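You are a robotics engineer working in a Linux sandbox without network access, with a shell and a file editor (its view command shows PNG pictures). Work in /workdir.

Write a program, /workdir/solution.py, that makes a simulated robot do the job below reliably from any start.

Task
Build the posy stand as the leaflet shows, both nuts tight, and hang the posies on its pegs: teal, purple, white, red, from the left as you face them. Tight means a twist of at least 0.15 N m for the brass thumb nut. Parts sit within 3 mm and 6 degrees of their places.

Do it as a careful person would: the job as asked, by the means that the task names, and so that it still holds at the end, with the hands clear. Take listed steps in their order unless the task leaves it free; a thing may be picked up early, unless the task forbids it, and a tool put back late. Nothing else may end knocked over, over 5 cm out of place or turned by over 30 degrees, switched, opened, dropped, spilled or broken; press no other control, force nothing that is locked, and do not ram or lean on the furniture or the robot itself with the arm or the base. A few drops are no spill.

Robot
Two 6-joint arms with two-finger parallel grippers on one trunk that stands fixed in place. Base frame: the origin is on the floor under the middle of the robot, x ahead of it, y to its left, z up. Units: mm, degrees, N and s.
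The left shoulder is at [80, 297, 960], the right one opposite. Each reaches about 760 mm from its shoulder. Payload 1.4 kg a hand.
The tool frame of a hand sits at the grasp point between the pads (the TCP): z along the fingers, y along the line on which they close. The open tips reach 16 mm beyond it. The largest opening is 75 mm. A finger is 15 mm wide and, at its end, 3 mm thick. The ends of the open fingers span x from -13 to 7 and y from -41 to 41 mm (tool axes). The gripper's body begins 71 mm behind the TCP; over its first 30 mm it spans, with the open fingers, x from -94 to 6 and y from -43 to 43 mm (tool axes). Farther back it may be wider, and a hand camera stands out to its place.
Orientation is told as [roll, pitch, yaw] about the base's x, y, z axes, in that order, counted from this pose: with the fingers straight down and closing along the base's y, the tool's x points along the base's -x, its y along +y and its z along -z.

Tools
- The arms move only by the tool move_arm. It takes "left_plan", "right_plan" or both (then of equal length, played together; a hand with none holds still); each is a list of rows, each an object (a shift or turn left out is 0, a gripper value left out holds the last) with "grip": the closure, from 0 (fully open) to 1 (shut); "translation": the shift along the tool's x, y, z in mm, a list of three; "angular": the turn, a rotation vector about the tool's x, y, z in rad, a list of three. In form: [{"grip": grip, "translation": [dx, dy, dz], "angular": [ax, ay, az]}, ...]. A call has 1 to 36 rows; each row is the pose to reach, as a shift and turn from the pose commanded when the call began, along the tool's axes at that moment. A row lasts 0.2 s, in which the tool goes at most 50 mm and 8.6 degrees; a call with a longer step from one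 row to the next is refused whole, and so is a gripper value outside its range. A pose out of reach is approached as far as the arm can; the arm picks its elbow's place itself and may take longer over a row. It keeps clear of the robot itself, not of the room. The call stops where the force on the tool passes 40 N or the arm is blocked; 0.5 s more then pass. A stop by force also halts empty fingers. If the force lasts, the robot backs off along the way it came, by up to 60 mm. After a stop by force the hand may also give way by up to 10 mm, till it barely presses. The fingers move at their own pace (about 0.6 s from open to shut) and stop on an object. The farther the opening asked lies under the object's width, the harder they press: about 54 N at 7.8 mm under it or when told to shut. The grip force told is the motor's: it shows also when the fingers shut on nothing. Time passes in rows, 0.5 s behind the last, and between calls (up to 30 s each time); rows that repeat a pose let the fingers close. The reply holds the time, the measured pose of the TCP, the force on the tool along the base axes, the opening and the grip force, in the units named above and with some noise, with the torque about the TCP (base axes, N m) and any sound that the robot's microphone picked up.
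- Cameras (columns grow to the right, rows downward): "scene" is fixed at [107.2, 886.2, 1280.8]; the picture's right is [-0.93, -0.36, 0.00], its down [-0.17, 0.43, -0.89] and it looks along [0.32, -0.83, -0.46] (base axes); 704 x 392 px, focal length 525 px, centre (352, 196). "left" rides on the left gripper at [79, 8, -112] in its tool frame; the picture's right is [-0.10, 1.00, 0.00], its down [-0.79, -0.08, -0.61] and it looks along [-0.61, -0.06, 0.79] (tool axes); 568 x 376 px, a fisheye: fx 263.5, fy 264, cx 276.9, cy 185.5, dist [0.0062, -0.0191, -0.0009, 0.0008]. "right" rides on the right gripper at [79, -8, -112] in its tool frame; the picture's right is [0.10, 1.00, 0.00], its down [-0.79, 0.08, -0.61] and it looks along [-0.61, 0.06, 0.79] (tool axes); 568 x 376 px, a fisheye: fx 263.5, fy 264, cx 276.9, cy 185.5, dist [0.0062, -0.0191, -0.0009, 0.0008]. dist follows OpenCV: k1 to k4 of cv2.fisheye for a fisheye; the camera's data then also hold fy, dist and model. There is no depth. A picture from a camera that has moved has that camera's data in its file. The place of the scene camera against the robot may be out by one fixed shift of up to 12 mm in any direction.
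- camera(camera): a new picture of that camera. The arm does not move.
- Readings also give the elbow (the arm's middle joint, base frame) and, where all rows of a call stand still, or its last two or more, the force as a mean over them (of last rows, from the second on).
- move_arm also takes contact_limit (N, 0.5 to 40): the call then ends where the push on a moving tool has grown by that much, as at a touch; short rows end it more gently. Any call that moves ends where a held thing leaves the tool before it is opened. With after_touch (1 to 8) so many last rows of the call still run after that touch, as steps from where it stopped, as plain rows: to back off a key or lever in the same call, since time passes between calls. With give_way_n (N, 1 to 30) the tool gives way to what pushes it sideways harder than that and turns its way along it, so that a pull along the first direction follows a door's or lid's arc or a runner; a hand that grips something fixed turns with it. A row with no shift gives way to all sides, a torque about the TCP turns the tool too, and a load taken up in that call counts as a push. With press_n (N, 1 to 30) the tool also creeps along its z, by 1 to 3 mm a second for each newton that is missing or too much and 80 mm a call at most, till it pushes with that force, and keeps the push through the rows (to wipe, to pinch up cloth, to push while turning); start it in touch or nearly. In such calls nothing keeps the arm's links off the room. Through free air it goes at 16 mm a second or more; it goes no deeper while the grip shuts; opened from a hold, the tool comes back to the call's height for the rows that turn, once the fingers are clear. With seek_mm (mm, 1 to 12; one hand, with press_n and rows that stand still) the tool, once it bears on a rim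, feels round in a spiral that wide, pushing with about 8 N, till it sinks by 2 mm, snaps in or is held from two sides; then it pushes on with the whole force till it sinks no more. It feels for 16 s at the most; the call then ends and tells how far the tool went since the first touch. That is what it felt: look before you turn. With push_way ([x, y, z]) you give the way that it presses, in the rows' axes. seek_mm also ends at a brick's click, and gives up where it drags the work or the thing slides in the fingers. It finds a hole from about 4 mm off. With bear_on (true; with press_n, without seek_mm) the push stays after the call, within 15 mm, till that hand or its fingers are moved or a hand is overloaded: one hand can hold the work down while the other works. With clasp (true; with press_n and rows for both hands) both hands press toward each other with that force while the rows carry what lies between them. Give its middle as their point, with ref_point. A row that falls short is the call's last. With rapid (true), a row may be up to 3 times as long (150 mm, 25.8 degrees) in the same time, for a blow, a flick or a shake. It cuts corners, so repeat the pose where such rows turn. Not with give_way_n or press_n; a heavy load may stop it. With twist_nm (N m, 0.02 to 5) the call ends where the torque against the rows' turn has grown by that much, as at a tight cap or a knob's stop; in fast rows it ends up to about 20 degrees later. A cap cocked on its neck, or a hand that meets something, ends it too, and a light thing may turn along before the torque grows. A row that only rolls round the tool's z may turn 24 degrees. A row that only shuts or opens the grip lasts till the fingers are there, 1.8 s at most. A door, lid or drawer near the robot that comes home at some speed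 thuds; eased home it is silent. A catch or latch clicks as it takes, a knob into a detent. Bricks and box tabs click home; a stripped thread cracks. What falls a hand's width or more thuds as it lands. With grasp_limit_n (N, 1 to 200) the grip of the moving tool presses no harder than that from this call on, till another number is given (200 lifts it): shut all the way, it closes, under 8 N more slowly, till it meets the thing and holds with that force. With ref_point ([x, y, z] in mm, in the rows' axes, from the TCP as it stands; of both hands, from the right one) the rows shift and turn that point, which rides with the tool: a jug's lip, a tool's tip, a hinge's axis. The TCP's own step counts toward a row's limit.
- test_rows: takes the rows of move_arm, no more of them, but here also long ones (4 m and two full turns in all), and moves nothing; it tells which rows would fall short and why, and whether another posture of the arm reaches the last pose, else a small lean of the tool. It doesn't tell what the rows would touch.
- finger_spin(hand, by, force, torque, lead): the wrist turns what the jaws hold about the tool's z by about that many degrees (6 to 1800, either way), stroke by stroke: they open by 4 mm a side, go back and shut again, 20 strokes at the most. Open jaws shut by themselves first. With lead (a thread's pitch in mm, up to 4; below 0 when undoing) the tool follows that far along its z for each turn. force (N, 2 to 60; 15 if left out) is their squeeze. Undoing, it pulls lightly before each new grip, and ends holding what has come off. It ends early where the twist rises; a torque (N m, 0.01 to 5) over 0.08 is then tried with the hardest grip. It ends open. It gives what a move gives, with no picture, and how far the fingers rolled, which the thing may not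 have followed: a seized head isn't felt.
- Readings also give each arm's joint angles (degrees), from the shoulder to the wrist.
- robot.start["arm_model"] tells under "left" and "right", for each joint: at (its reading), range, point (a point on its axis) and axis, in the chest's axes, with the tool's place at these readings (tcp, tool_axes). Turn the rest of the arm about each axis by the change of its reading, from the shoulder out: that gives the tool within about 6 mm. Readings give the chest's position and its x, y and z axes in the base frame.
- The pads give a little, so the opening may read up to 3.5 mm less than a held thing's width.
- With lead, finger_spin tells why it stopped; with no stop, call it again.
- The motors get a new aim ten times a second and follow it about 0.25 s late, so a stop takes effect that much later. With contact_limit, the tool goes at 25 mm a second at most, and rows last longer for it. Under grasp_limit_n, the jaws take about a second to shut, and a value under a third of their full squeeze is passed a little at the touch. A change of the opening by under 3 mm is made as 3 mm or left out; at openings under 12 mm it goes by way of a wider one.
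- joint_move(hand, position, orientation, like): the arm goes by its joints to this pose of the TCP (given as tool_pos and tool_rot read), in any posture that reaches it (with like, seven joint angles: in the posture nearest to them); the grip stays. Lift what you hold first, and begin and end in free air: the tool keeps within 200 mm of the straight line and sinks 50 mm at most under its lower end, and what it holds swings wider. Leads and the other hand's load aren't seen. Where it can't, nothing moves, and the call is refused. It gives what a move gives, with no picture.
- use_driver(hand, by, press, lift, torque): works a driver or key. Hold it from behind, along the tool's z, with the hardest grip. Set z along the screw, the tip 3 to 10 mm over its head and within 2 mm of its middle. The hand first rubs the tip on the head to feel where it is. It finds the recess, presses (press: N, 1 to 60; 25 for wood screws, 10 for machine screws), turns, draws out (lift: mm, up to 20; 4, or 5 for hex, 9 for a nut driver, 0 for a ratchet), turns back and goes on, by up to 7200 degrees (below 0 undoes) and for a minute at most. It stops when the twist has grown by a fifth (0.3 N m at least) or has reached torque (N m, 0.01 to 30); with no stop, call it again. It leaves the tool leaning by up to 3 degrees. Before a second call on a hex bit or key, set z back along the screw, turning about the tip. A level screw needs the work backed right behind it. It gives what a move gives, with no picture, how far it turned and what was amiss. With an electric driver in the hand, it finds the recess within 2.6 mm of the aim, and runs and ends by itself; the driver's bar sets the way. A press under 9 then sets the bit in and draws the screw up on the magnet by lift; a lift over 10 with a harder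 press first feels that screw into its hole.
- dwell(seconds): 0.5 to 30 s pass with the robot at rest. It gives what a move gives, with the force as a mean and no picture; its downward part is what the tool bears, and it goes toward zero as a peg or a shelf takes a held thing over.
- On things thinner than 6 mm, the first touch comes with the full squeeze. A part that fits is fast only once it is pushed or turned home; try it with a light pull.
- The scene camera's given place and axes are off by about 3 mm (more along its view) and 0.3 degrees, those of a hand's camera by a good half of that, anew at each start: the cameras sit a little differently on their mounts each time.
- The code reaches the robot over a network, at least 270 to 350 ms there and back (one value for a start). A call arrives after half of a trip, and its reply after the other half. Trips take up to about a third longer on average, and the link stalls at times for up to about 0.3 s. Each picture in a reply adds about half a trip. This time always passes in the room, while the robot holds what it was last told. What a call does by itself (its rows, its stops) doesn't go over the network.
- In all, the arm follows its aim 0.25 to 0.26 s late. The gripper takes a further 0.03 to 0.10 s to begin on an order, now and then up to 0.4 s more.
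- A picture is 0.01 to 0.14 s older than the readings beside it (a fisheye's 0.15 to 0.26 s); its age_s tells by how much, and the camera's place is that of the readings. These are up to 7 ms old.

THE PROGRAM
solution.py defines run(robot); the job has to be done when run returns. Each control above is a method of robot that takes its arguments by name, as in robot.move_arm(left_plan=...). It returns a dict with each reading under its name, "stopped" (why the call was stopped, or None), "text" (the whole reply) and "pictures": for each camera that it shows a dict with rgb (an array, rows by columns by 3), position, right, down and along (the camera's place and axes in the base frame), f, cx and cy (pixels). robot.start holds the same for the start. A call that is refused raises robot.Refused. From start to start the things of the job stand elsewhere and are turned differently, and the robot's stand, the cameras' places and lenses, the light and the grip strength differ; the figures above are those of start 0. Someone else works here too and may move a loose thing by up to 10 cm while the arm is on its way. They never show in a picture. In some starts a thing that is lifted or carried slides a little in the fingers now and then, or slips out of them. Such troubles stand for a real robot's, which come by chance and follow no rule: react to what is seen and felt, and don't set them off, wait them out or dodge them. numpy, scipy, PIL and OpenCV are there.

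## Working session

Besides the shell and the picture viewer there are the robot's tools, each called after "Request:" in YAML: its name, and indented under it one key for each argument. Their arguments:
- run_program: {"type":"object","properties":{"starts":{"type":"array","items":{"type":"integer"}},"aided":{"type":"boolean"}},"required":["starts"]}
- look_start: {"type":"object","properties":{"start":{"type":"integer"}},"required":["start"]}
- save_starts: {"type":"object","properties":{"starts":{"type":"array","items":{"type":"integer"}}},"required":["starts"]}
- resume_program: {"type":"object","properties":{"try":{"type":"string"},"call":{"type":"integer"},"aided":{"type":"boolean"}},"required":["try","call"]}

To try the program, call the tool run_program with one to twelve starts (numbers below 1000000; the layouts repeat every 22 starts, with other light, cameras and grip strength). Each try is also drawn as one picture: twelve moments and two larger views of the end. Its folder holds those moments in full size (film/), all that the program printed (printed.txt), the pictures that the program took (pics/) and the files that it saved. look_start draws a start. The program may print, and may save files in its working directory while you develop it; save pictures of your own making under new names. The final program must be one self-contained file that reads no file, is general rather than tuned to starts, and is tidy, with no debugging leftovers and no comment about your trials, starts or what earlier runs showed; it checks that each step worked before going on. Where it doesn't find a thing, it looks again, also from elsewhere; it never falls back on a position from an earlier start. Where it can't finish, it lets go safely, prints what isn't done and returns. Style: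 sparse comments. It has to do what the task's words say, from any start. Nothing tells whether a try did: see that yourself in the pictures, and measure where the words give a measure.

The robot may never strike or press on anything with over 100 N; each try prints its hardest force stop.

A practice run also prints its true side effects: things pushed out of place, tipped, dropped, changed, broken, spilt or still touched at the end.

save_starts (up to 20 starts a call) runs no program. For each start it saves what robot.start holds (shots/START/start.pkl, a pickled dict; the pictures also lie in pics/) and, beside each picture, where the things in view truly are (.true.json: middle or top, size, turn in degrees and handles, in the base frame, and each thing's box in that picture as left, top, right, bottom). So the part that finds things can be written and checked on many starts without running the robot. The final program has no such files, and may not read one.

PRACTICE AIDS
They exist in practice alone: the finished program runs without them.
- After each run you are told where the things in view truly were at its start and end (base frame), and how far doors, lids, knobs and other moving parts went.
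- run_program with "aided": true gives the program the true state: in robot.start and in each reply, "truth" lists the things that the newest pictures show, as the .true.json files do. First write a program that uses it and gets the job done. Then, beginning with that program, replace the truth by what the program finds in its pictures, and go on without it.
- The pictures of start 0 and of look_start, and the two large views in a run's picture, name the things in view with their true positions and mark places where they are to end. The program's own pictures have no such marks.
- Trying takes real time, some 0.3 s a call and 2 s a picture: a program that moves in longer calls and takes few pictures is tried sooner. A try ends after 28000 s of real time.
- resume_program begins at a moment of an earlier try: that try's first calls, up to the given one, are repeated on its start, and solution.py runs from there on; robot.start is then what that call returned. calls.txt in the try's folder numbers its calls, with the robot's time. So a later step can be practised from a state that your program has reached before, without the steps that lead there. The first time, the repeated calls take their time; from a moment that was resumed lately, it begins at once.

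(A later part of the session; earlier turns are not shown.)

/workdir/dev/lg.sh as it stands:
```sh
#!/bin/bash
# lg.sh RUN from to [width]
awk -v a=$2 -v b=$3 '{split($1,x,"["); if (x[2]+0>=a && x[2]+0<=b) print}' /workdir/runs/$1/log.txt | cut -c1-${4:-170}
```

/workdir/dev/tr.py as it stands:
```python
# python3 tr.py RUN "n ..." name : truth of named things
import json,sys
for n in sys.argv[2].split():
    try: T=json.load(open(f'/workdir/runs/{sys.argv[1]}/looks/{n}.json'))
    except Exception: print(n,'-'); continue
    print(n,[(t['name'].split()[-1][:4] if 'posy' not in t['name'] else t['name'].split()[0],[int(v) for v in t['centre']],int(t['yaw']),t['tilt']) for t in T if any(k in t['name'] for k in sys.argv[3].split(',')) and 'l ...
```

Request:
resume_program:
  try: "037_start226"
  call: 248
  aided: true

```text
start 226: the program ran to its end; ended at 1546 s after 230 calls; force stops 0; side effects: none; picture: runs/038_start226/film.png
truly, at the start (base frame, mm): stand base middle [614.0, 98.0, 753.0], turned -98.0 degrees; square post middle [558.0, 304.0, 751.0], turned -87.0 degrees; square post middle [560.0, 367.0, 751.0], turned -98.0 degrees; peg rail middle [464.0, 97.0, 751.0], turned -91.0 degrees; teal posy middle [540.0, -235.0, 751.0], turned -87.0 degrees; purple posy middle [374.0, -197.0, 751.0], turned -82.0 degrees; white posy middle [380.0, -117.0, 751.0], turned -86.0 degrees; red posy middle [663.0, -139.0, 751.0], turned -63.0 degrees; brass thumb nut middle [350.0, 94.0, 747.0], turned 57.0 degrees; brass thumb nut middle [327.0, 181.0, 747.0], turned 91.0 degrees
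truly, at the end (base frame, mm): stand base middle [443.0, 91.0, 753.0], turned -87.0 degrees; square post middle [449.0, -44.0, 860.0], turned -87.0 degrees; square post middle [436.0, 226.0, 860.0], turned -88.0 degrees; peg rail middle [425.0, 91.0, 952.0], turned -87.0 degrees; teal posy middle [540.0, -235.0, 751.0], turned -87.0 degrees; purple posy middle [374.0, -197.0, 751.0], turned -82.0 degrees; white posy middle [380.0, -117.0, 751.0], turned -86.0 degrees; red posy middle [663.0, -139.0, 751.0], turned -63.0 degrees; brass thumb nut middle [190.0, 49.0, 57.0], turned 22.0 degrees; brass thumb nut middle [327.0, 181.0, 747.0], turned 91.0 degrees; red berry cluster middle [572.0, 567.0, 766.0], turned 169.0 degrees
[253 723] STEP start_nut nut 1
[253 723] SETBACK in plan_turn : can't turn the nut over
[264 765]    nut known [379.  24. 751.] yaw -167 tilt 92 | true ([375.0, 18.0, 751.0], -167.0, 90)
[267 773]    nut sure [379.  24. 751.] yaw -167 tilt 92 | true ([375.0, 18.0, 751.0], -167.0, 90)
[267 773] SETBACK in plan_turn : can't turn the nut over
[280 831]    nut known [373.  46. 730.] yaw -4 tilt 4 | true ([366.0, 34.0, 747.0], -114.0, 180)
[290 874]    nut sure [370.  40. 747.] yaw -4 tilt 179 | true ([366.0, 34.0, 747.0], -114.0, 180)
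[299 907] INJECT nut at [354.  40. 816.]
[300 908] SETBACK in put_down : the nut slipped out
Setback: the nut slipped out
[311 943]    nut known [362.  39. 741.] yaw 0 tilt 173 | true ([357.0, 35.0, 747.0], -111.0, 180)
[314 952]    nut sure [361.  41. 747.] yaw 5 tilt 174 | true ([357.0, 35.0, 747.0], -111.0, 180)
[314 952] STEP start_nut nut 1
[417 1325]    nut known [ 427. -283.  763.] yaw 3 tilt 95 | true ([327.0, 181.0, 747.0], 91.0, 0)
[420 1333]    nut DROPPED [ 426. -276.  747.] yaw 3 tilt 0 | true ([327.0, 181.0, 747.0], 91.0, 0)
[477 1536] FAILED can't find the nut ["the teal isn't on the stand", "the purple isn't on the stand", "the white isn't on the stand", "the red isn't on the stand", "the nut isn't on the stand", "the nut isn't on the stand", "a nut isn't tight", "a nut isn't tight"]
[478 1545] END cpu 215
```

```bash
cd /workdir/dev; ./lg.sh 038_start226 253 264 135 | grep -v inspect; echo; ./lg.sh 038_start226 314 336 135 | grep -v inspect; python3 tr.py 038_start226 "$(ls ../runs/038_start226/looks | grep json | sed 's/.json//' | sort -n | awk '$1>313 && $1<345' | tr '\n' ' ')" nut
```

```text
[253 723] look left rail+0.92/0.78 post+0.99/0.96 post+0.92/0.87 0.3s
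[253 723] STEP start_nut nut 1
[253 723] > start_nut nut 1
[253 723] > plan_turn nut
[253 723] SETBACK in plan_turn : can't turn the nut over
[253 723] > tease_out nut
[254 735]   play left 2 [ 397.8   72.9 1010.9    8.6  -75.1   -9.2] lag [-0.14 -0.25  0.19 -0.19  0.05 -0.01] F [0.2, -0.9, -0.3] T -0.
[256 747]   play left 44 [382.7  29.  824.8  14.2   2.3 -88.9] lag [ 0.12  0.12  0.14 -0.25 -0.11  0.2 ] F [0.4, -1.9, 0.0] T 0.02 w 0.
[256 747] > confirm left nut
[257 747] look left base+0.99/0.94 post+1.00/1.00 red+0.88/0.87 nut+0.93/0.84 0.4s
[258 751]   play left 15 [383.1  29.3 788.7  14.2   2.5 -89. ] lag [ 0.04 -0.21  0.02  0.04 -0.18 -0.03] F [-0.5, 0.7, 0.2] T -0.01 w 0
[259 755]   play left 13 [381.7  29.  777.6  13.8   2.3 -89. ] lag [-0.01  1.57  0.66 -1.24 -0.89 -0.12] F [-0.2, 0.9, 6.0] T -0.04 w 0
[260 759]   play left 16 [344.9  35.5 762.3  12.9   3.1 -89. ] lag [-0.18 -0.54  0.2   0.   -0.63 -0.22] F [1.4, -1.1, 1.1] T 0.0 w 0.0
[261 761]   play left 7 [344.1  37.5 804.1  12.5   3.4 -88.9] lag [-0.15 -0.48 -0.22  0.11  0.15 -0.07] F [-0.7, -0.3, -0.5] T 0.01 w 0
[262 762]   play left 2 [344.1  37.4 804.1  12.5   3.4 -88.9] lag [-0.14 -0.5  -0.2   0.09  0.15 -0.07] F [0.3, -0.1, -0.5] T 0.04 w 0.
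[263 765]   play left 8 [251.2  26.1 821.   -5.8   5.6 -97.1] lag [-0.1  -0.34 -0.07  0.05 -0.08 -0.01] F [-0.5, 1.5, -0.6] T -0.02 w 0
[264 765] look left base+0.83/0.72 post+1.00/1.00 teal+0.89/0.85 purple+1.00/1.00 white+1.00/1.00 1.0s
[264 765]    nut known [379.  24. 751.] yaw -167 tilt 92 | true ([375.0, 18.0, 751.0], -167.0, 90)

[314 952] look left base+0.64/0.32 post+1.00/1.00 nut+0.80/0.76 0.8s
[314 952]    nut sure [361.  41. 747.] yaw 5 tilt 174 | true ([357.0, 35.0, 747.0], -111.0, 180)
[314 952] STEP start_nut nut 1
[314 952] > start_nut nut 1
[314 952] > plan_turn nut
[314 952] > pick right nut
[316 966]   play left 49 [ 270.7  390.  1009.8    0.2  -10.2   20. ] lag [ 0.33 -0.05  0.03  0.1  -0.31  0.18] F [0.1, -0.7, -0.2] T 0.
[317 968]   play right 2 [ 270.5 -391.2 1010.5   -0.2  -10.2  -20.2] lag [-0.07  0.14 -0.07  0.1   0.21 -0.12] F [1.3, -0.5, -0.7] T -0
[319 981]   play right 58 [355.5  44.3 804.7  -0.6  34.9 156.8] lag [ 0.19  0.37 -0.   -0.04 -0.25  0.03] F [-0.5, -0.2, 0.8] T 0.0 w 4
[319 981] > confirm right nut
[320 981] look right base+1.00/1.00 post+0.98/0.98 post+1.00/1.00 purple+1.00/1.00 white+1.00/1.00 nut+1.00/1.00 nut+0.85/0.75 0.5s
[321 983]   play right 2 [355.4  43.  803.9  -0.5  35.1 156.6] lag [ 0.13  0.21  0.03 -0.14 -0.15 -0.23] F [-1.2, -1.2, 0.2] T -0.03 w 
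[322 987]   play right 12 [353.9  43.5 785.8  -0.1  35.2 157.2] lag [-0.05  0.04 -0.06 -0.09  0.05 -0.12] F [-0.6, 1.9, -1.2] T -0.01 w
[323 990]   play right 14 [354.7  43.2 757.3   0.1  35.2 157.2] lag [ 0.04 -0.14  0.22 -0.34  0.05 -0.13] F [0.1, 1.1, -0.7] T -0.04 w 
[324 992]   play right 2 [354.8  43.3 757.5   0.1  35.2 157.2] lag [ 0.05 -0.13  0.27 -0.39  0.05 -0.12] F [-0.2, 0.0, -0.2] T -0.02 w 
[325 994]   play right 9 [354.   42.1 800.1   0.7  35.2 157.6] lag [-0.02 -0.43 -0.08 -0.25 -0.21 -0.02] F [1.3, 1.7, -1.9] T 0.03 w 22
[325 994] > put_down right
[326 1003]   play right 36 [245.3  83.9 805.5   0.2 -49.1 115.9] lag [ 0.   -0.33 -0.07 -0.38  0.67 -0.13] F [0.2, 0.4, -0.8] T 0.02 w 
[326 1003] > check_hold right
[327 1003] look right base+0.68/0.51 rail+1.00/1.00 post+0.98/0.96 nut!0.60/0.38 nut+1.00/1.00 0.3s
[328 1003] look right base+0.67/0.50 rail+0.94/0.89 post+0.98/0.96 nut+0.62/0.40 nut+1.00/1.00 0.3s
[329 1007]   play right 9 [245.8  84.9 772.9  -2.  -53.4 118.5] lag [-0.22  0.5  -0.11 -0.58  0.91 -0.12] F [-0.5, -0.1, 0.3] T 0.01 w 
[330 1009]   play right 6 [246.   84.7 762.9  -2.  -53.4 118.4] lag [-0.21  0.49 -0.18 -0.42  0.94 -0.26] F [0.6, 0.1, 0.2] T 0.01 w 22
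[331 1011] SOUND ['heard: thud']
[331 1011]   play right 2 [246.2  85.4 763.4  -2.2 -53.8 118.8] lag [-0.07  0.38 -0.14 -0.15  0.4  -0.08] F [-0.3, -0.8, 0.7] T -0.02 w
[332 1014]   play right 10 [254.9  67.7 776.3  -1.9 -53.8 118.6] lag [-0.06 -0.43  0.23 -0.08  0.08 -0.14] F [0.1, 1.0, -0.8] T -0.01 w
[333 1016]   play right 7 [254.6  66.4 817.9  -1.7 -53.7 118.4] lag [ 0.1  -0.39 -0.33  0.37  0.04  0.05] F [0.2, 0.2, -0.5] T -0.01 w 
[335 1026]   play right 43 [ 270.1 -390.1 1008.8   -0.2   -9.9  -19.8] lag [-0.13 -0.15 -0.07 -0.07  0.19  0.03] F [-0.4, -0.6, -0.5] T
[336 1028]   play left 2 [ 270.9  390.3 1010.2    0.2  -10.2   19.9] lag [ 0.24 -0.15  0.23  0.01 -0.29  0.08] F [0.4, 0.0, -0.3] T 0.0
314 [('nut', [357, 35, 747], -111, 180), ('nut', [327, 181, 747], 91, 0)]
320 [('nut', [357, 35, 747], -111, 180), ('nut', [327, 181, 747], 91, 0)]
327 [('nut', [238, 88, 797], -155, 96), ('nut', [327, 181, 747], 91, 0)]
328 [('nut', [238, 88, 797], -155, 96), ('nut', [327, 181, 747], 91, 0)]
338 [('nut', [190, 49, 57], 22, 90), ('nut', [327, 181, 747], 91, 0)]
341 [('nut', [190, 49, 57], 22, 90), ('nut', [327, 181, 747], 91, 0)]
344 [('nut', [190, 49, 57], 22, 90), ('nut', [327, 181, 747], 91, 0)]
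```

```bash
cd /workdir/dev; cat > ../solution.py <<'E'
def run(robot):
    def show(tag):
        r=robot.camera(camera='right'); print(tag,r['t'],r['right_gripper_width'],r['right_tool_pos'],[(t['centre'],t['yaw'],t['tilt']) for t in r['truth'] if 'nut' in t['name']])
    show('start')
    for w in (19,22,25,28,32):
        r=robot.move_arm(right_plan=[{'grip':1-w/75}]*2); print(r['right_grasp_force'],[l for l in r['text'].split('\n') if 'heard' in l]); show(w)
E
grep -n "^33[01]\|^329" ../runs/038_start226/calls.txt | cut -c1-300; head -3 ../runs/038_start226/calls.txt | cut -c1-200
```

```text
329:329 1007.1 s move_arm
330:330 1009.2 s move_arm
331:331 1010.6 s move_arm
1 3.9 s move_arm
2 5.6 s move_arm
3 5.9 s camera
```

Request:
resume_program:
  try: "038_start226"
  call: 330
  aided: true

```text
start 226: the program crashed; ended at 1010 s after 1 calls; force stops 0; side effects: ps nut is still touched; picture: runs/039_start226/film.png
truly, at the start (base frame, mm): stand base middle [614.0, 98.0, 753.0], turned -98.0 degrees; square post middle [558.0, 304.0, 751.0], turned -87.0 degrees; square post middle [560.0, 367.0, 751.0], turned -98.0 degrees; peg rail middle [464.0, 97.0, 751.0], turned -91.0 degrees; teal posy middle [540.0, -235.0, 751.0], turned -87.0 degrees; purple posy middle [374.0, -197.0, 751.0], turned -82.0 degrees; white posy middle [380.0, -117.0, 751.0], turned -86.0 degrees; red posy middle [663.0, -139.0, 751.0], turned -63.0 degrees; brass thumb nut middle [350.0, 94.0, 747.0], turned 57.0 degrees; brass thumb nut middle [327.0, 181.0, 747.0], turned 91.0 degrees
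truly, at the end (base frame, mm): stand base middle [443.0, 91.0, 753.0], turned -87.0 degrees; square post middle [449.0, -44.0, 860.0], turned -87.0 degrees; square post middle [436.0, 226.0, 860.0], turned -88.0 degrees; peg rail middle [425.0, 91.0, 952.0], turned -87.0 degrees; teal posy middle [540.0, -235.0, 751.0], turned -87.0 degrees; purple posy middle [374.0, -197.0, 751.0], turned -82.0 degrees; white posy middle [380.0, -117.0, 751.0], turned -86.0 degrees; red posy middle [663.0, -139.0, 751.0], turned -63.0 degrees; brass thumb nut middle [238.0, 91.0, 755.0], turned -154.0 degrees; brass thumb nut middle [327.0, 181.0, 747.0], turned 91.0 degrees; red berry cluster middle [572.0, 567.0, 766.0], turned 169.0 degrees
Traceback (most recent call last):
  File "solution.py", line 4, in run
    show('start')
    ~~~~^^^^^^^^^
  File "solution.py", line 3, in show
    r=robot.camera(camera='right'); print(tag,r['t'],r['right_gripper_width'],r['right_tool_pos'],[(t['centre'],t['yaw'],t['tilt']) for t in r['truth'] if 'nut' in t['name']])
                                              ~^^^^^
KeyError: 't'
```

```bash
cd /workdir/dev; cat > ../solution.py <<'E'
def run(robot):
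    def show(tag):
        r=robot.camera(camera='right'); print(tag,[(t['centre'],t['yaw'],t['tilt']) for t in r['truth'] if 'nut' in t['name']])
    show('start')
    for w in (19,22,25,28,32):
        r=robot.move_arm(right_plan=[{'grip':1-w/75}]*2); print(r['t'],r['right_gripper_width'],r['right_grasp_force'],r['right_tool_pos'],[l for l in r['text'].split('\n') if 'heard' in l]); show(w)
E
```

```text
(no output)
```

Request:
resume_program:
  try: "038_start226"
  call: 330
  aided: true

```text
start 226: the program ran to its end; ended at 1019 s after 11 calls; force stops 0; side effects: none; picture: runs/040_start226/film.png
truly, at the start (base frame, mm): stand base middle [614.0, 98.0, 753.0], turned -98.0 degrees; square post middle [558.0, 304.0, 751.0], turned -87.0 degrees; square post middle [560.0, 367.0, 751.0], turned -98.0 degrees; peg rail middle [464.0, 97.0, 751.0], turned -91.0 degrees; teal posy middle [540.0, -235.0, 751.0], turned -87.0 degrees; purple posy middle [374.0, -197.0, 751.0], turned -82.0 degrees; white posy middle [380.0, -117.0, 751.0], turned -86.0 degrees; red posy middle [663.0, -139.0, 751.0], turned -63.0 degrees; brass thumb nut middle [350.0, 94.0, 747.0], turned 57.0 degrees; brass thumb nut middle [327.0, 181.0, 747.0], turned 91.0 degrees
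truly, at the end (base frame, mm): stand base middle [443.0, 91.0, 753.0], turned -87.0 degrees; square post middle [449.0, -44.0, 860.0], turned -87.0 degrees; square post middle [436.0, 226.0, 860.0], turned -88.0 degrees; peg rail middle [425.0, 91.0, 952.0], turned -87.0 degrees; teal posy middle [540.0, -235.0, 751.0], turned -87.0 degrees; purple posy middle [374.0, -197.0, 751.0], turned -82.0 degrees; white posy middle [380.0, -117.0, 751.0], turned -86.0 degrees; red posy middle [663.0, -139.0, 751.0], turned -63.0 degrees; brass thumb nut middle [182.0, 35.0, 53.0], turned -7.0 degrees; brass thumb nut middle [327.0, 181.0, 747.0], turned 91.0 degrees; red berry cluster middle [572.0, 567.0, 766.0], turned 169.0 degrees
start [([238.0, 91.0, 755.0], -154.0, 91), ([327.0, 181.0, 747.0], 91.0, 0)]
1010.9 22.8 31.2 [243.2, 80.6, 761.3] []
19 [([237.0, 91.0, 754.0], -154.0, 91), ([327.0, 181.0, 747.0], 91.0, 0)]
1012.6 23.6 9.2 [243.4, 80.7, 760.8] []
22 [([237.0, 91.0, 754.0], -154.0, 91), ([327.0, 181.0, 747.0], 91.0, 0)]
1014.9 25.5 0.1 [244.1, 80.8, 761.1] ['heard: thud']
25 [([182.0, 35.0, 53.0], -7.0, 180), ([327.0, 181.0, 747.0], 91.0, 0)]
1016.8 28.5 0.0 [243.2, 81.0, 761.7] []
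28 [([182.0, 35.0, 53.0], -7.0, 180), ([327.0, 181.0, 747.0], 91.0, 0)]
1018.5 32.3 0.1 [243.2, 81.2, 761.9] []
32 [([182.0, 35.0, 53.0], -7.0, 180), ([327.0, 181.0, 747.0], 91.0, 0)]
```

```bash
cd /workdir/dev; ls; wc -l src/*.py; cat launch.sh; cat build.py
```

```text
__pycache__
a.log
b.log
bA.py
bAc.py
bB.py
bBc.py
bBd.py
bBe.py
ba0.py
ba1.py
ba2.py
bench.py
build.py
c1.py
c2.py
cal_006_start1.pkl
cal_006_start19.pkl
cal_006_start4.pkl
cal_006_start9.pkl
cam.py
dv.py
e1.py
e2.py
edit.py
fake.py
fit0.py
fit1.py
frozen
geo.py
h1.py
h2.py
harness.py
ins.py
kin.py
kin2.py
kin3.py
kin4.py
launch.sh
lay.py
lg.sh
lk.py
looks.py
m1.py
m2.py
m3.py
m4.py
m5.py
m6.py
m7.py
m8.py
posy.py
q1.py
q2.py
q3.py
q4.py
r1.py
rb.py
s1.py
sheet.py
src
src_029
src_035
src_036
t1.py
t10.py
t11.py
t12.py
t13.py
t2.py
t3.py
t4.py
t5.py
t6.py
t7.py
t8.py
t9.py
top.py
tr.py
   183 src/a_geometry.py
   172 src/b_shapes.py
   212 src/c_vision.py
   199 src/d_filter.py
   223 src/e_search.py
   249 src/f_motion.py
   352 src/g_handling.py
   500 src/h_job.py
  2090 total
#!/bin/bash
# launch.sh "args of go"
cd /workdir/dev; python3 build.py; mkdir -p frozen; cp posy.py harness.py dv.py frozen/; rm -rf frozen/__pycache__
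cat > /workdir/solution.py <<X
import sys; sys.path.insert(0,'/workdir/dev/frozen')
from harness import *
def run(robot): ${2:-go}(robot$1)
X
import glob,sys
def source(): return ''.join(open(f).read() for f in sorted(glob.glob('/workdir/dev/src/[a-z]_*.py')))
def load():
    import types
    open('/workdir/dev/posy.py','w').write(source())
if __name__=='__main__':
    load()
    if len(sys.argv)>1: open('/workdir/solution.py','w').write(source())
```

```bash
cd /workdir/dev; cat src/a_geometry.py src/b_shapes.py
```

```text
"""Builds the posy stand and hangs the posies on it.

Edge models of the parts are fitted to the hand cameras' pictures. One Kalman filter holds the
parts' poses and the arms' calibration, and all moves are planned on that estimate.
Lengths are in mm; poses are 4x4 matrices, singly or in stacks.
"""
from contextlib import contextmanager, suppress
from copy import copy
from functools import lru_cache, partial
from itertools import product
from types import SimpleNamespace

import cv2
import numpy as np
from numpy.linalg import inv, norm
from scipy.spatial.transform import Rotation

X, Y, Z = np.eye(3)
DEG = np.pi / 180
TABLE = 740.0


# Geometry

def unit(v):
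    return v / np.maximum(norm(v, axis=-1, keepdims=True), 1e-12)


def pose(R=np.eye(3), p=(0, 0, 0)):
    T = np.tile(np.eye(4), np.broadcast_shapes(np.shape(R)[:-2], np.shape(p)[:-1]) + (1, 1))
    T[..., :3, :3], T[..., :3, 3] = R, p
    return T


def shift(x=0.0, y=0.0, z=0.0):
    return pose(p=np.stack(np.broadcast_arrays(x, y, z), -1))


def spin(axis, degrees):
    K, a = np.cross(np.eye(3), axis), np.asarray(degrees)[..., None, None] * DEG
    return pose(np.eye(3) + np.sin(a) * K + (1 - np.cos(a)) * (K @ K))


def about(point, axis, degrees):
    return pose(p=point) @ spin(axis, degrees) @ pose(p=-np.asarray(point))


def place(T):
    return T[..., :3, 3]


def carry(T, points):
    origin = place(T)[..., None, :] if np.ndim(points) > 1 else place(T)
    return np.asarray(points, float) @ np.swapaxes(T[..., :3, :3], -1, -2) + origin


def nudge(d):
    d = np.array(d, float)
    return pose(Rotation.from_rotvec(d[..., 3:]).as_matrix(), d[..., :3])


def nudge_of(T):
    return np.concatenate([place(T), Rotation.from_matrix(T[..., :3, :3]).as_rotvec()], -1)


def twists(T):
    """Maps small motions in the frame T to twists about the world's origin."""
    A = np.zeros((6, 6))
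    A[:3, :3] = A[3:, 3:] = T[:3, :3]
    A[:3, 3:] = np.cross(place(T), T[:3, :3].T).T
    return A


def blend(A, B, shares):
    return A @ nudge(np.multiply.outer(shares, nudge_of(inv(A) @ B)))


def gap(A, B):
    """Distance and angle in degrees between two poses."""
    d = nudge_of(inv(A) @ B)
    return norm(d[..., :3], axis=-1), norm(d[..., 3:], axis=-1) / DEG


def yaw_of(T):
    return np.arctan2(T[..., 1, 0], T[..., 0, 0]) / DEG


def wrap(degrees, period=360.0):
    return (degrees + period / 2) % period - period / 2


def hand_pose(p, yaw=0.0, pitch=0.0, roll=0.0):
    return pose(p=p) @ spin(Z, yaw) @ spin(Y, pitch) @ spin(X, roll) @ spin(Y, 180)


def scatter(mm, degrees):
    return np.r_[np.broadcast_to(mm, 3), np.broadcast_to(degrees, 3) * DEG]


def grid(*axes):
    return np.stack(np.meshgrid(*axes, indexing="ij"), -1).reshape(-1, len(axes)).astype(float)


def box(lo, hi):
    return np.array([lo, hi], float)


def corners(bounds):
    return grid(*bounds.T)


def lattice(bounds):
    return grid(*(np.linspace(lo, hi, 2 + int((hi - lo) / 18)) for lo, hi in bounds.T))


def box_distance(points, bounds):
    d = np.maximum(bounds[0] - points, points - bounds[1])
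    return norm(np.maximum(d, 0), axis=-1) + np.minimum(d.max(-1), 0)


def crosses(starts, ends, bounds, grow=0.0):
    step = ends - starts
    step = np.where(np.abs(step) < 1e-9, 1e-9, step)
    a, b = (bounds[0] - grow - starts) / step, (bounds[1] + grow - starts) / step
    enter, leave = np.minimum(a, b).max(-1), np.maximum(a, b).min(-1)
    return (enter < leave) & (leave > 0) & (enter < 1)


class Chain:
    """Kinematics of one arm: base yaw, shoulder, elbow, wrist pitch, wrist yaw, roll."""
    LINKS = np.array([[0, 0, 0], [20, 0, 0], [0, 0, 264], [245, 0, 60], [74, 0, 0], [0, 0, 0]], float)
    AXES = np.array([Z, Y, Y, Y, Z, X])
    TOOL = shift(166.25, 0, -44) @ spin(Y, 90)
    LOW = np.array([-140, -88, -64, -88, -88, -118]) * DEG
    HIGH = np.array([140, 118, 85, 88, 88, 118]) * DEG
    MASSES = ((1, (0, 0, 132), 1.4), (2, (122, 0, 30), 1.0), (3, (37, 0, 0), 0.45),
              (4, (36, 0, 0), 0.4), (6, (-40, 0, -90), 0.7))
    STIFFNESS = np.array([80, 80, 80, 10, 10, 10]) * 1e3

    def __init__(self, root):
        self.root = np.array(root, float)

    def frames(self, q):
        T, out = pose(p=self.root), []
        for i, (link, axis) in enumerate(zip(self.LINKS, self.AXES)):
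            T = T @ pose(p=link) @ spin(axis, q[..., i] / DEG)
            out.append(T)
        return np.array(out + [T @ self.TOOL])

    def tool(self, q):
        return self.frames(q)[6]

    def screws(self, frames):
        axes = np.einsum("nij,nj->ni", frames[:6, :3, :3], self.AXES)
        return np.r_[np.cross(place(frames[:6]), axes).T, axes.T]

    def torques(self, frames, point, force):
        return self.screws(frames).T @ np.r_[force, np.cross(point, force)]

    def weights(self, q):
        """Gravity's torque on each joint in N m."""
        frames = self.frames(q)
        return sum(self.torques(frames, carry(frames[link], p), -9.81e-3 * kg * Z) * (np.arange(6) <= link)
                   for link, p, kg in self.MASSES)

    def solve(self, T, offsets=0.0):
        """Joint angles for a tool pose, and the room to the nearest limit in degrees."""
        w = carry(T, (-44, 0, -166.25)) - self.root
        yaw = np.arctan2(w[..., 1], w[..., 0])
        R = spin(Z, -yaw / DEG) @ T
        dip = np.arctan2(-R[..., 2, 2], R[..., 0, 2])
        bend = np.arcsin(np.clip(R[..., 1, 2], -1, 1))
        s, c = np.sin(dip), np.cos(dip)
        roll = np.arctan2(s * R[..., 0, 1] + c * R[..., 2, 1], -s * R[..., 0, 0] - c * R[..., 2, 0])
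        r, h = np.hypot(w[..., 0], w[..., 1]) - 20 - 74 * c, w[..., 2] + 74 * s
        upper, fore, d = 264.0, np.hypot(245, 60), np.hypot(r, h)
        at_shoulder = np.arccos(np.clip((upper ** 2 + d * d - fore ** 2) / (2 * upper * d), -1, 1))
        at_elbow = np.arccos(np.clip((upper ** 2 + fore ** 2 - d * d) / (2 * upper * fore), -1, 1))
        shoulder = np.arctan2(r, h) - at_shoulder
        elbow = np.pi / 2 - at_elbow + np.arctan2(60, 245)
        q = np.stack([yaw, shoulder, elbow, dip - shoulder - elbow, bend, roll], -1) - offsets
        room = np.minimum(q - self.LOW, self.HIGH - q).min(-1) / DEG
        return q, np.minimum(room, (upper + fore - 4 - d) / 2)


# Shapes

RIM, CREASE, HOLE = range(3)
SPAN, BASE_TOP, RAIL_TOP, NUT_TOP, WAIST = 135.0, 26.0, 22.0, 14.0, 4.0
TENON, SHOULDER, STUD_TIP = 19.5, 194.4, 229.5
PEGS = (-90.0, -30.0, 30.0, 90.0)
PEG_ROOT, PEG_TIP = np.array([0, -11, 11.0]), np.array([0, -44, 17.6])
RING, RING_RADIUS, RING_WIRE = 53.6, 12.3, 1.9
COLOURS = ("teal", "purple", "white", "red")


class Outline:
    """Points on a part's edges as seen from an eye, with their tangent and inward directions."""

    def __init__(self, eye):
        self.eye, self.rows, self.blocks = eye, [], []

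    def add(self, points, steps, inward, sort, seen=True):
        columns = [np.broadcast_to(v, points.shape) for v in (points, steps, inward)]
        self.rows.append(np.column_stack(columns + [np.full(len(points), sort)])
                         [np.broadcast_to(seen, len(points))])

    def line(self, p, q, inward, sort, count):
        pad = min(0.25, 3 / norm(q - p))
        self.add(p + np.outer(np.linspace(pad, 1 - pad, count), q - p), (q - p) / count, inward, sort)

    def block(self, bounds, counts, open_end=None):
        self.blocks.append(bounds)
        for a, i, j in product(range(3), (0, 1), (0, 1)):
            b, c = (a + 1) % 3, (a + 2) % 3
            p = bounds[0].copy()
            p[b], p[c] = bounds[i, b], bounds[j, c]
            q = p.copy()
            q[a] = bounds[1, a]
            faces = np.eye(3)[[b, c]] * [[2 * i - 1], [2 * j - 1]]
            facing = faces @ unit(self.eye - (p + q) / 2)
            if facing.max() > 0 and not 0 < facing.min() < 0.12 and not p[0] == q[0] == open_end:
                self.line(p, q, -faces.sum(0), CREASE if facing.min() > 0 else RIM, counts[a])

    def circle(self, count):
        a = np.arange(count) * 2 * np.pi / count
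        out = np.c_[np.cos(a), np.sin(a), 0 * a]
        return out, np.cross(Z, out) * 2 * np.pi / count

    def bore(self, centre, radius, way=1):
        out, steps = self.circle(8)
        self.add(centre + radius * out, radius * steps, -out, HOLE, way * unit(self.eye - centre)[2] > 0.3)

    def drum_end(self, radius, z, way, count, backdrop=None):
        """The circle at the end of an upright drum that faces this way."""
        out, steps = self.circle(count)
        points, front, facing = radius * out + z * Z, out @ self.eye > radius, way * unit(self.eye - z * Z)[2]
        rim = front != (facing > 0)
        if backdrop is not None:
            rim &= ~crosses(points, 2 * points - self.eye, backdrop)
        self.add(points, radius * steps, -out if facing > 0 else -way * Z, RIM, rim)
        self.add(points, radius * steps, -out, CREASE, front & (0.15 < facing < 0.9))

    def rod(self, p, q, radius, count, tip=True):
        along = unit(q - p)
        side = unit(np.cross(along, self.eye - p))
        for s in (-1, 1):
            self.line(p + s * radius * side, q + s * radius * side, -s * side, RIM, count)
        if tip:
            facing = along @ unit(self.eye - q)
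            far = unit(np.cross(side, along)) * -np.sign(facing * (np.cross(side, along) @ (self.eye - q)))
            self.add((q + 0.7 * radius * far)[None], 2 * radius * side, -along, RIM, abs(facing) < 0.8)

    def result(self):
        rows = np.vstack(self.rows)
        for bounds in self.blocks:
            rows = rows[~crosses(rows[:, :3], self.eye, bounds, -0.3)]
        return rows[:, :3], rows[:, 3:6], rows[:, 6:9], rows[:, 9].astype(int)


def draw_base(o):
    o.block(BASE.solids[0], (30, 10, 3))
    square = 7.3 * np.array([[-1, -1, 0], [1, -1, 0], [1, 1, 0], [-1, 1, 0]])
    for x, i in product((-SPAN, SPAN), range(4)):
        centre, p, q = np.array([x, 0, BASE_TOP]), square[i - 1], square[i]
        if o.eye[2] > BASE_TOP + 0.15 * norm(o.eye - centre):
            o.line(centre + p, centre + q, -p - q, HOLE, 3)


def draw_post(o):
    o.block(POST.solids[0], (22, 5, 5))
    o.block(POST.solids[1], (4, 3, 3), open_end=TENON)
    o.rod(SHOULDER * X, STUD_TIP * X, 3.0, 6)


def draw_rail(o):
    o.block(RAIL.solids[0], (30, 4, 4))
    for x in (-SPAN, SPAN):
        o.bore(np.array([x, 0, RAIL_TOP]), 3.6)
        o.bore(x * X, 3.6, -1)
    for x in PEGS:
        o.rod(PEG_ROOT + x * X, PEG_TIP + x * X, 2.0, 4)


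def draw_nut(o):
    """A disc with a collar below it."""
    o.blocks += [box((-x, -y, WAIST), (x, y, NUT_TOP)) for x, y in ((11, 4.5), (8.4, 8.4), (4.5, 11))]
    o.blocks.append(box((-5, -5, 0), (5, 5, WAIST)))
    o.drum_end(11.9, NUT_TOP, 1, 24)
    o.drum_end(11.9, WAIST, -1, 24)
    o.drum_end(7.0, 0, -1, 16, box((-11, -11, WAIST), (11, 11, NUT_TOP)))
    for radius, low, high, count, steep in ((11.9, WAIST, NUT_TOP, 4, 0.93), (7.0, 0, WAIST, 2, 0.3)):
        if abs(unit(o.eye)[2]) < steep:
            o.rod(low * Z, high * Z, radius, count, tip=False)
    o.bore(NUT_TOP * Z, 2.75)
    o.bore(0 * Z, 2.75, -1)


def draw_posy(o):
    out, steps = o.circle(20)
    points = RING * X + RING_RADIUS * out
    side = unit(np.cross(steps, o.eye - points))
    for s in (-1, 1):
        o.add(points + s * RING_WIRE * side, RING_RADIUS * steps, -s * side, RIM, out[:, 0] > -0.7)
    o.rod(10 * X, 38 * X, 6.0, 7, tip=False)


class Kind:
    """rest is the origin's height when the part lies; extras are the thin bits around its solids.

    The core is a box within its wood, twine or brass, whose hue lies in the given range.
    """

    def __init__(self, name, draw, rest, width, weight, hues, core, solids, extras=()):
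        self.name, self.draw, self.rest, self.width, self.weight = name, draw, rest, width, weight
        self.hues, self.core, self.centre = hues, grid(*np.linspace(*core, 4).T), core.mean(0)
        self.middle, self.solids, self.boxes = solids[0].mean(0), solids, solids + list(extras)
        self.cloud = np.vstack([lattice(b) for b in self.boxes])
        self.length = np.ptp(self.cloud[:, 0])


BASE = Kind("base", draw_base, 0, 90, 4.8, (0.5, 0.8), box((-110, -20, 6), (110, 20, 20)),
            [box((-160, -45, 0), (160, 45, BASE_TOP))])
POST = Kind("post", draw_post, 11, 22, 0.66, (0.2, 0.57), box((30, -5, -5), (184, 5, 5)),
            [box((TENON, -11, -11), (SHOULDER, 11, 11)), box((0, -7, -7), (TENON, 7, 7))],
            [box((SHOULDER, -3, -3), (STUD_TIP, 3, 3))])
RAIL = Kind("rail", draw_rail, 0, 22, 1.0, (0.5, 0.8), box((-120, -5, 6), (120, 5, 16)),
            [box((-152, -11, 0), (152, 11, RAIL_TOP))], [box((x - 2, -44, 9), (x + 2, -11, 20)) for x in PEGS])
NUT = Kind("nut", draw_nut, 0, 23, 0.3, (-1, 0.41), box((-6, -6, 6), (6, 6, 12)),
           [box((-10.5, -10.5, 0), (10.5, 10.5, NUT_TOP))])
POSY = Kind("posy", draw_posy, 11, 12, 0.15, (0.35, 0.65), box((12, -2, -2), (36, 2, 2)),
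            [box((-69, -22, -11), (-15, 22, 11)), box((-15, -12, -9), (6, 12, 9))],
            [box((6, -6, -6), (40, 6, 6)), box((40, -14, -2), (68, 14, 2))])

STUD_TOP = BASE_TOP - TENON + STUD_TIP
RAIL_SEAT = shift(z=BASE_TOP - TENON + SHOULDER)
# What rises over the base: the posts, the rail with its pegs, the hanging posies.
FRAME = [box((-148, -13, 0), (-122, 13, STUD_TOP + 4)), box((122, -13, 0), (148, 13, STUD_TOP + 4)),
         box((-152, -45, 195), (152, 11, 225)), box((-115, -40, 80), (115, -15, 225))]

# A finger's sections: z, its back edge's x, its thickness.
FINGER = np.array([[16, -8, 3], [8, -13, 3.5], [-2, -20, 5], [-12, -27, 7], [-27, -36, 14],
                   [-43, -45, 20], [-55, -53, 24], [-68, -60, 24]])
PALM = grid(np.linspace(-94, 6, 5), np.linspace(-46, 46, 7), (-61, -80, -101))
# Balls round the rest of the arm: frame, centre, radius.
BALLS = np.array([[1, 0, 0, z, 48] for z in (0, 65, 130, 195, 264)]
                 + [[2, x, 0, 60, 42] for x in (50, 100, 150, 200, 245)]
                 + [[3, 70, 0, z, 42] for z in (0, 40)]
                 + [[6, -44, 0, z, 36] for z in (-120, -150)]
                 + [[6, x, 0, -118, 9] for x in (10, 30, 50)] + [[6, 82, 0, -118, 24]], float)


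def finger(side, opening, sections=FINGER):
    return np.array([[x, side * (opening / 2 + y), z] for z, back, thick in sections
                     for x in (6, (6 + back) / 2, back) for y in (0, thick)])
```

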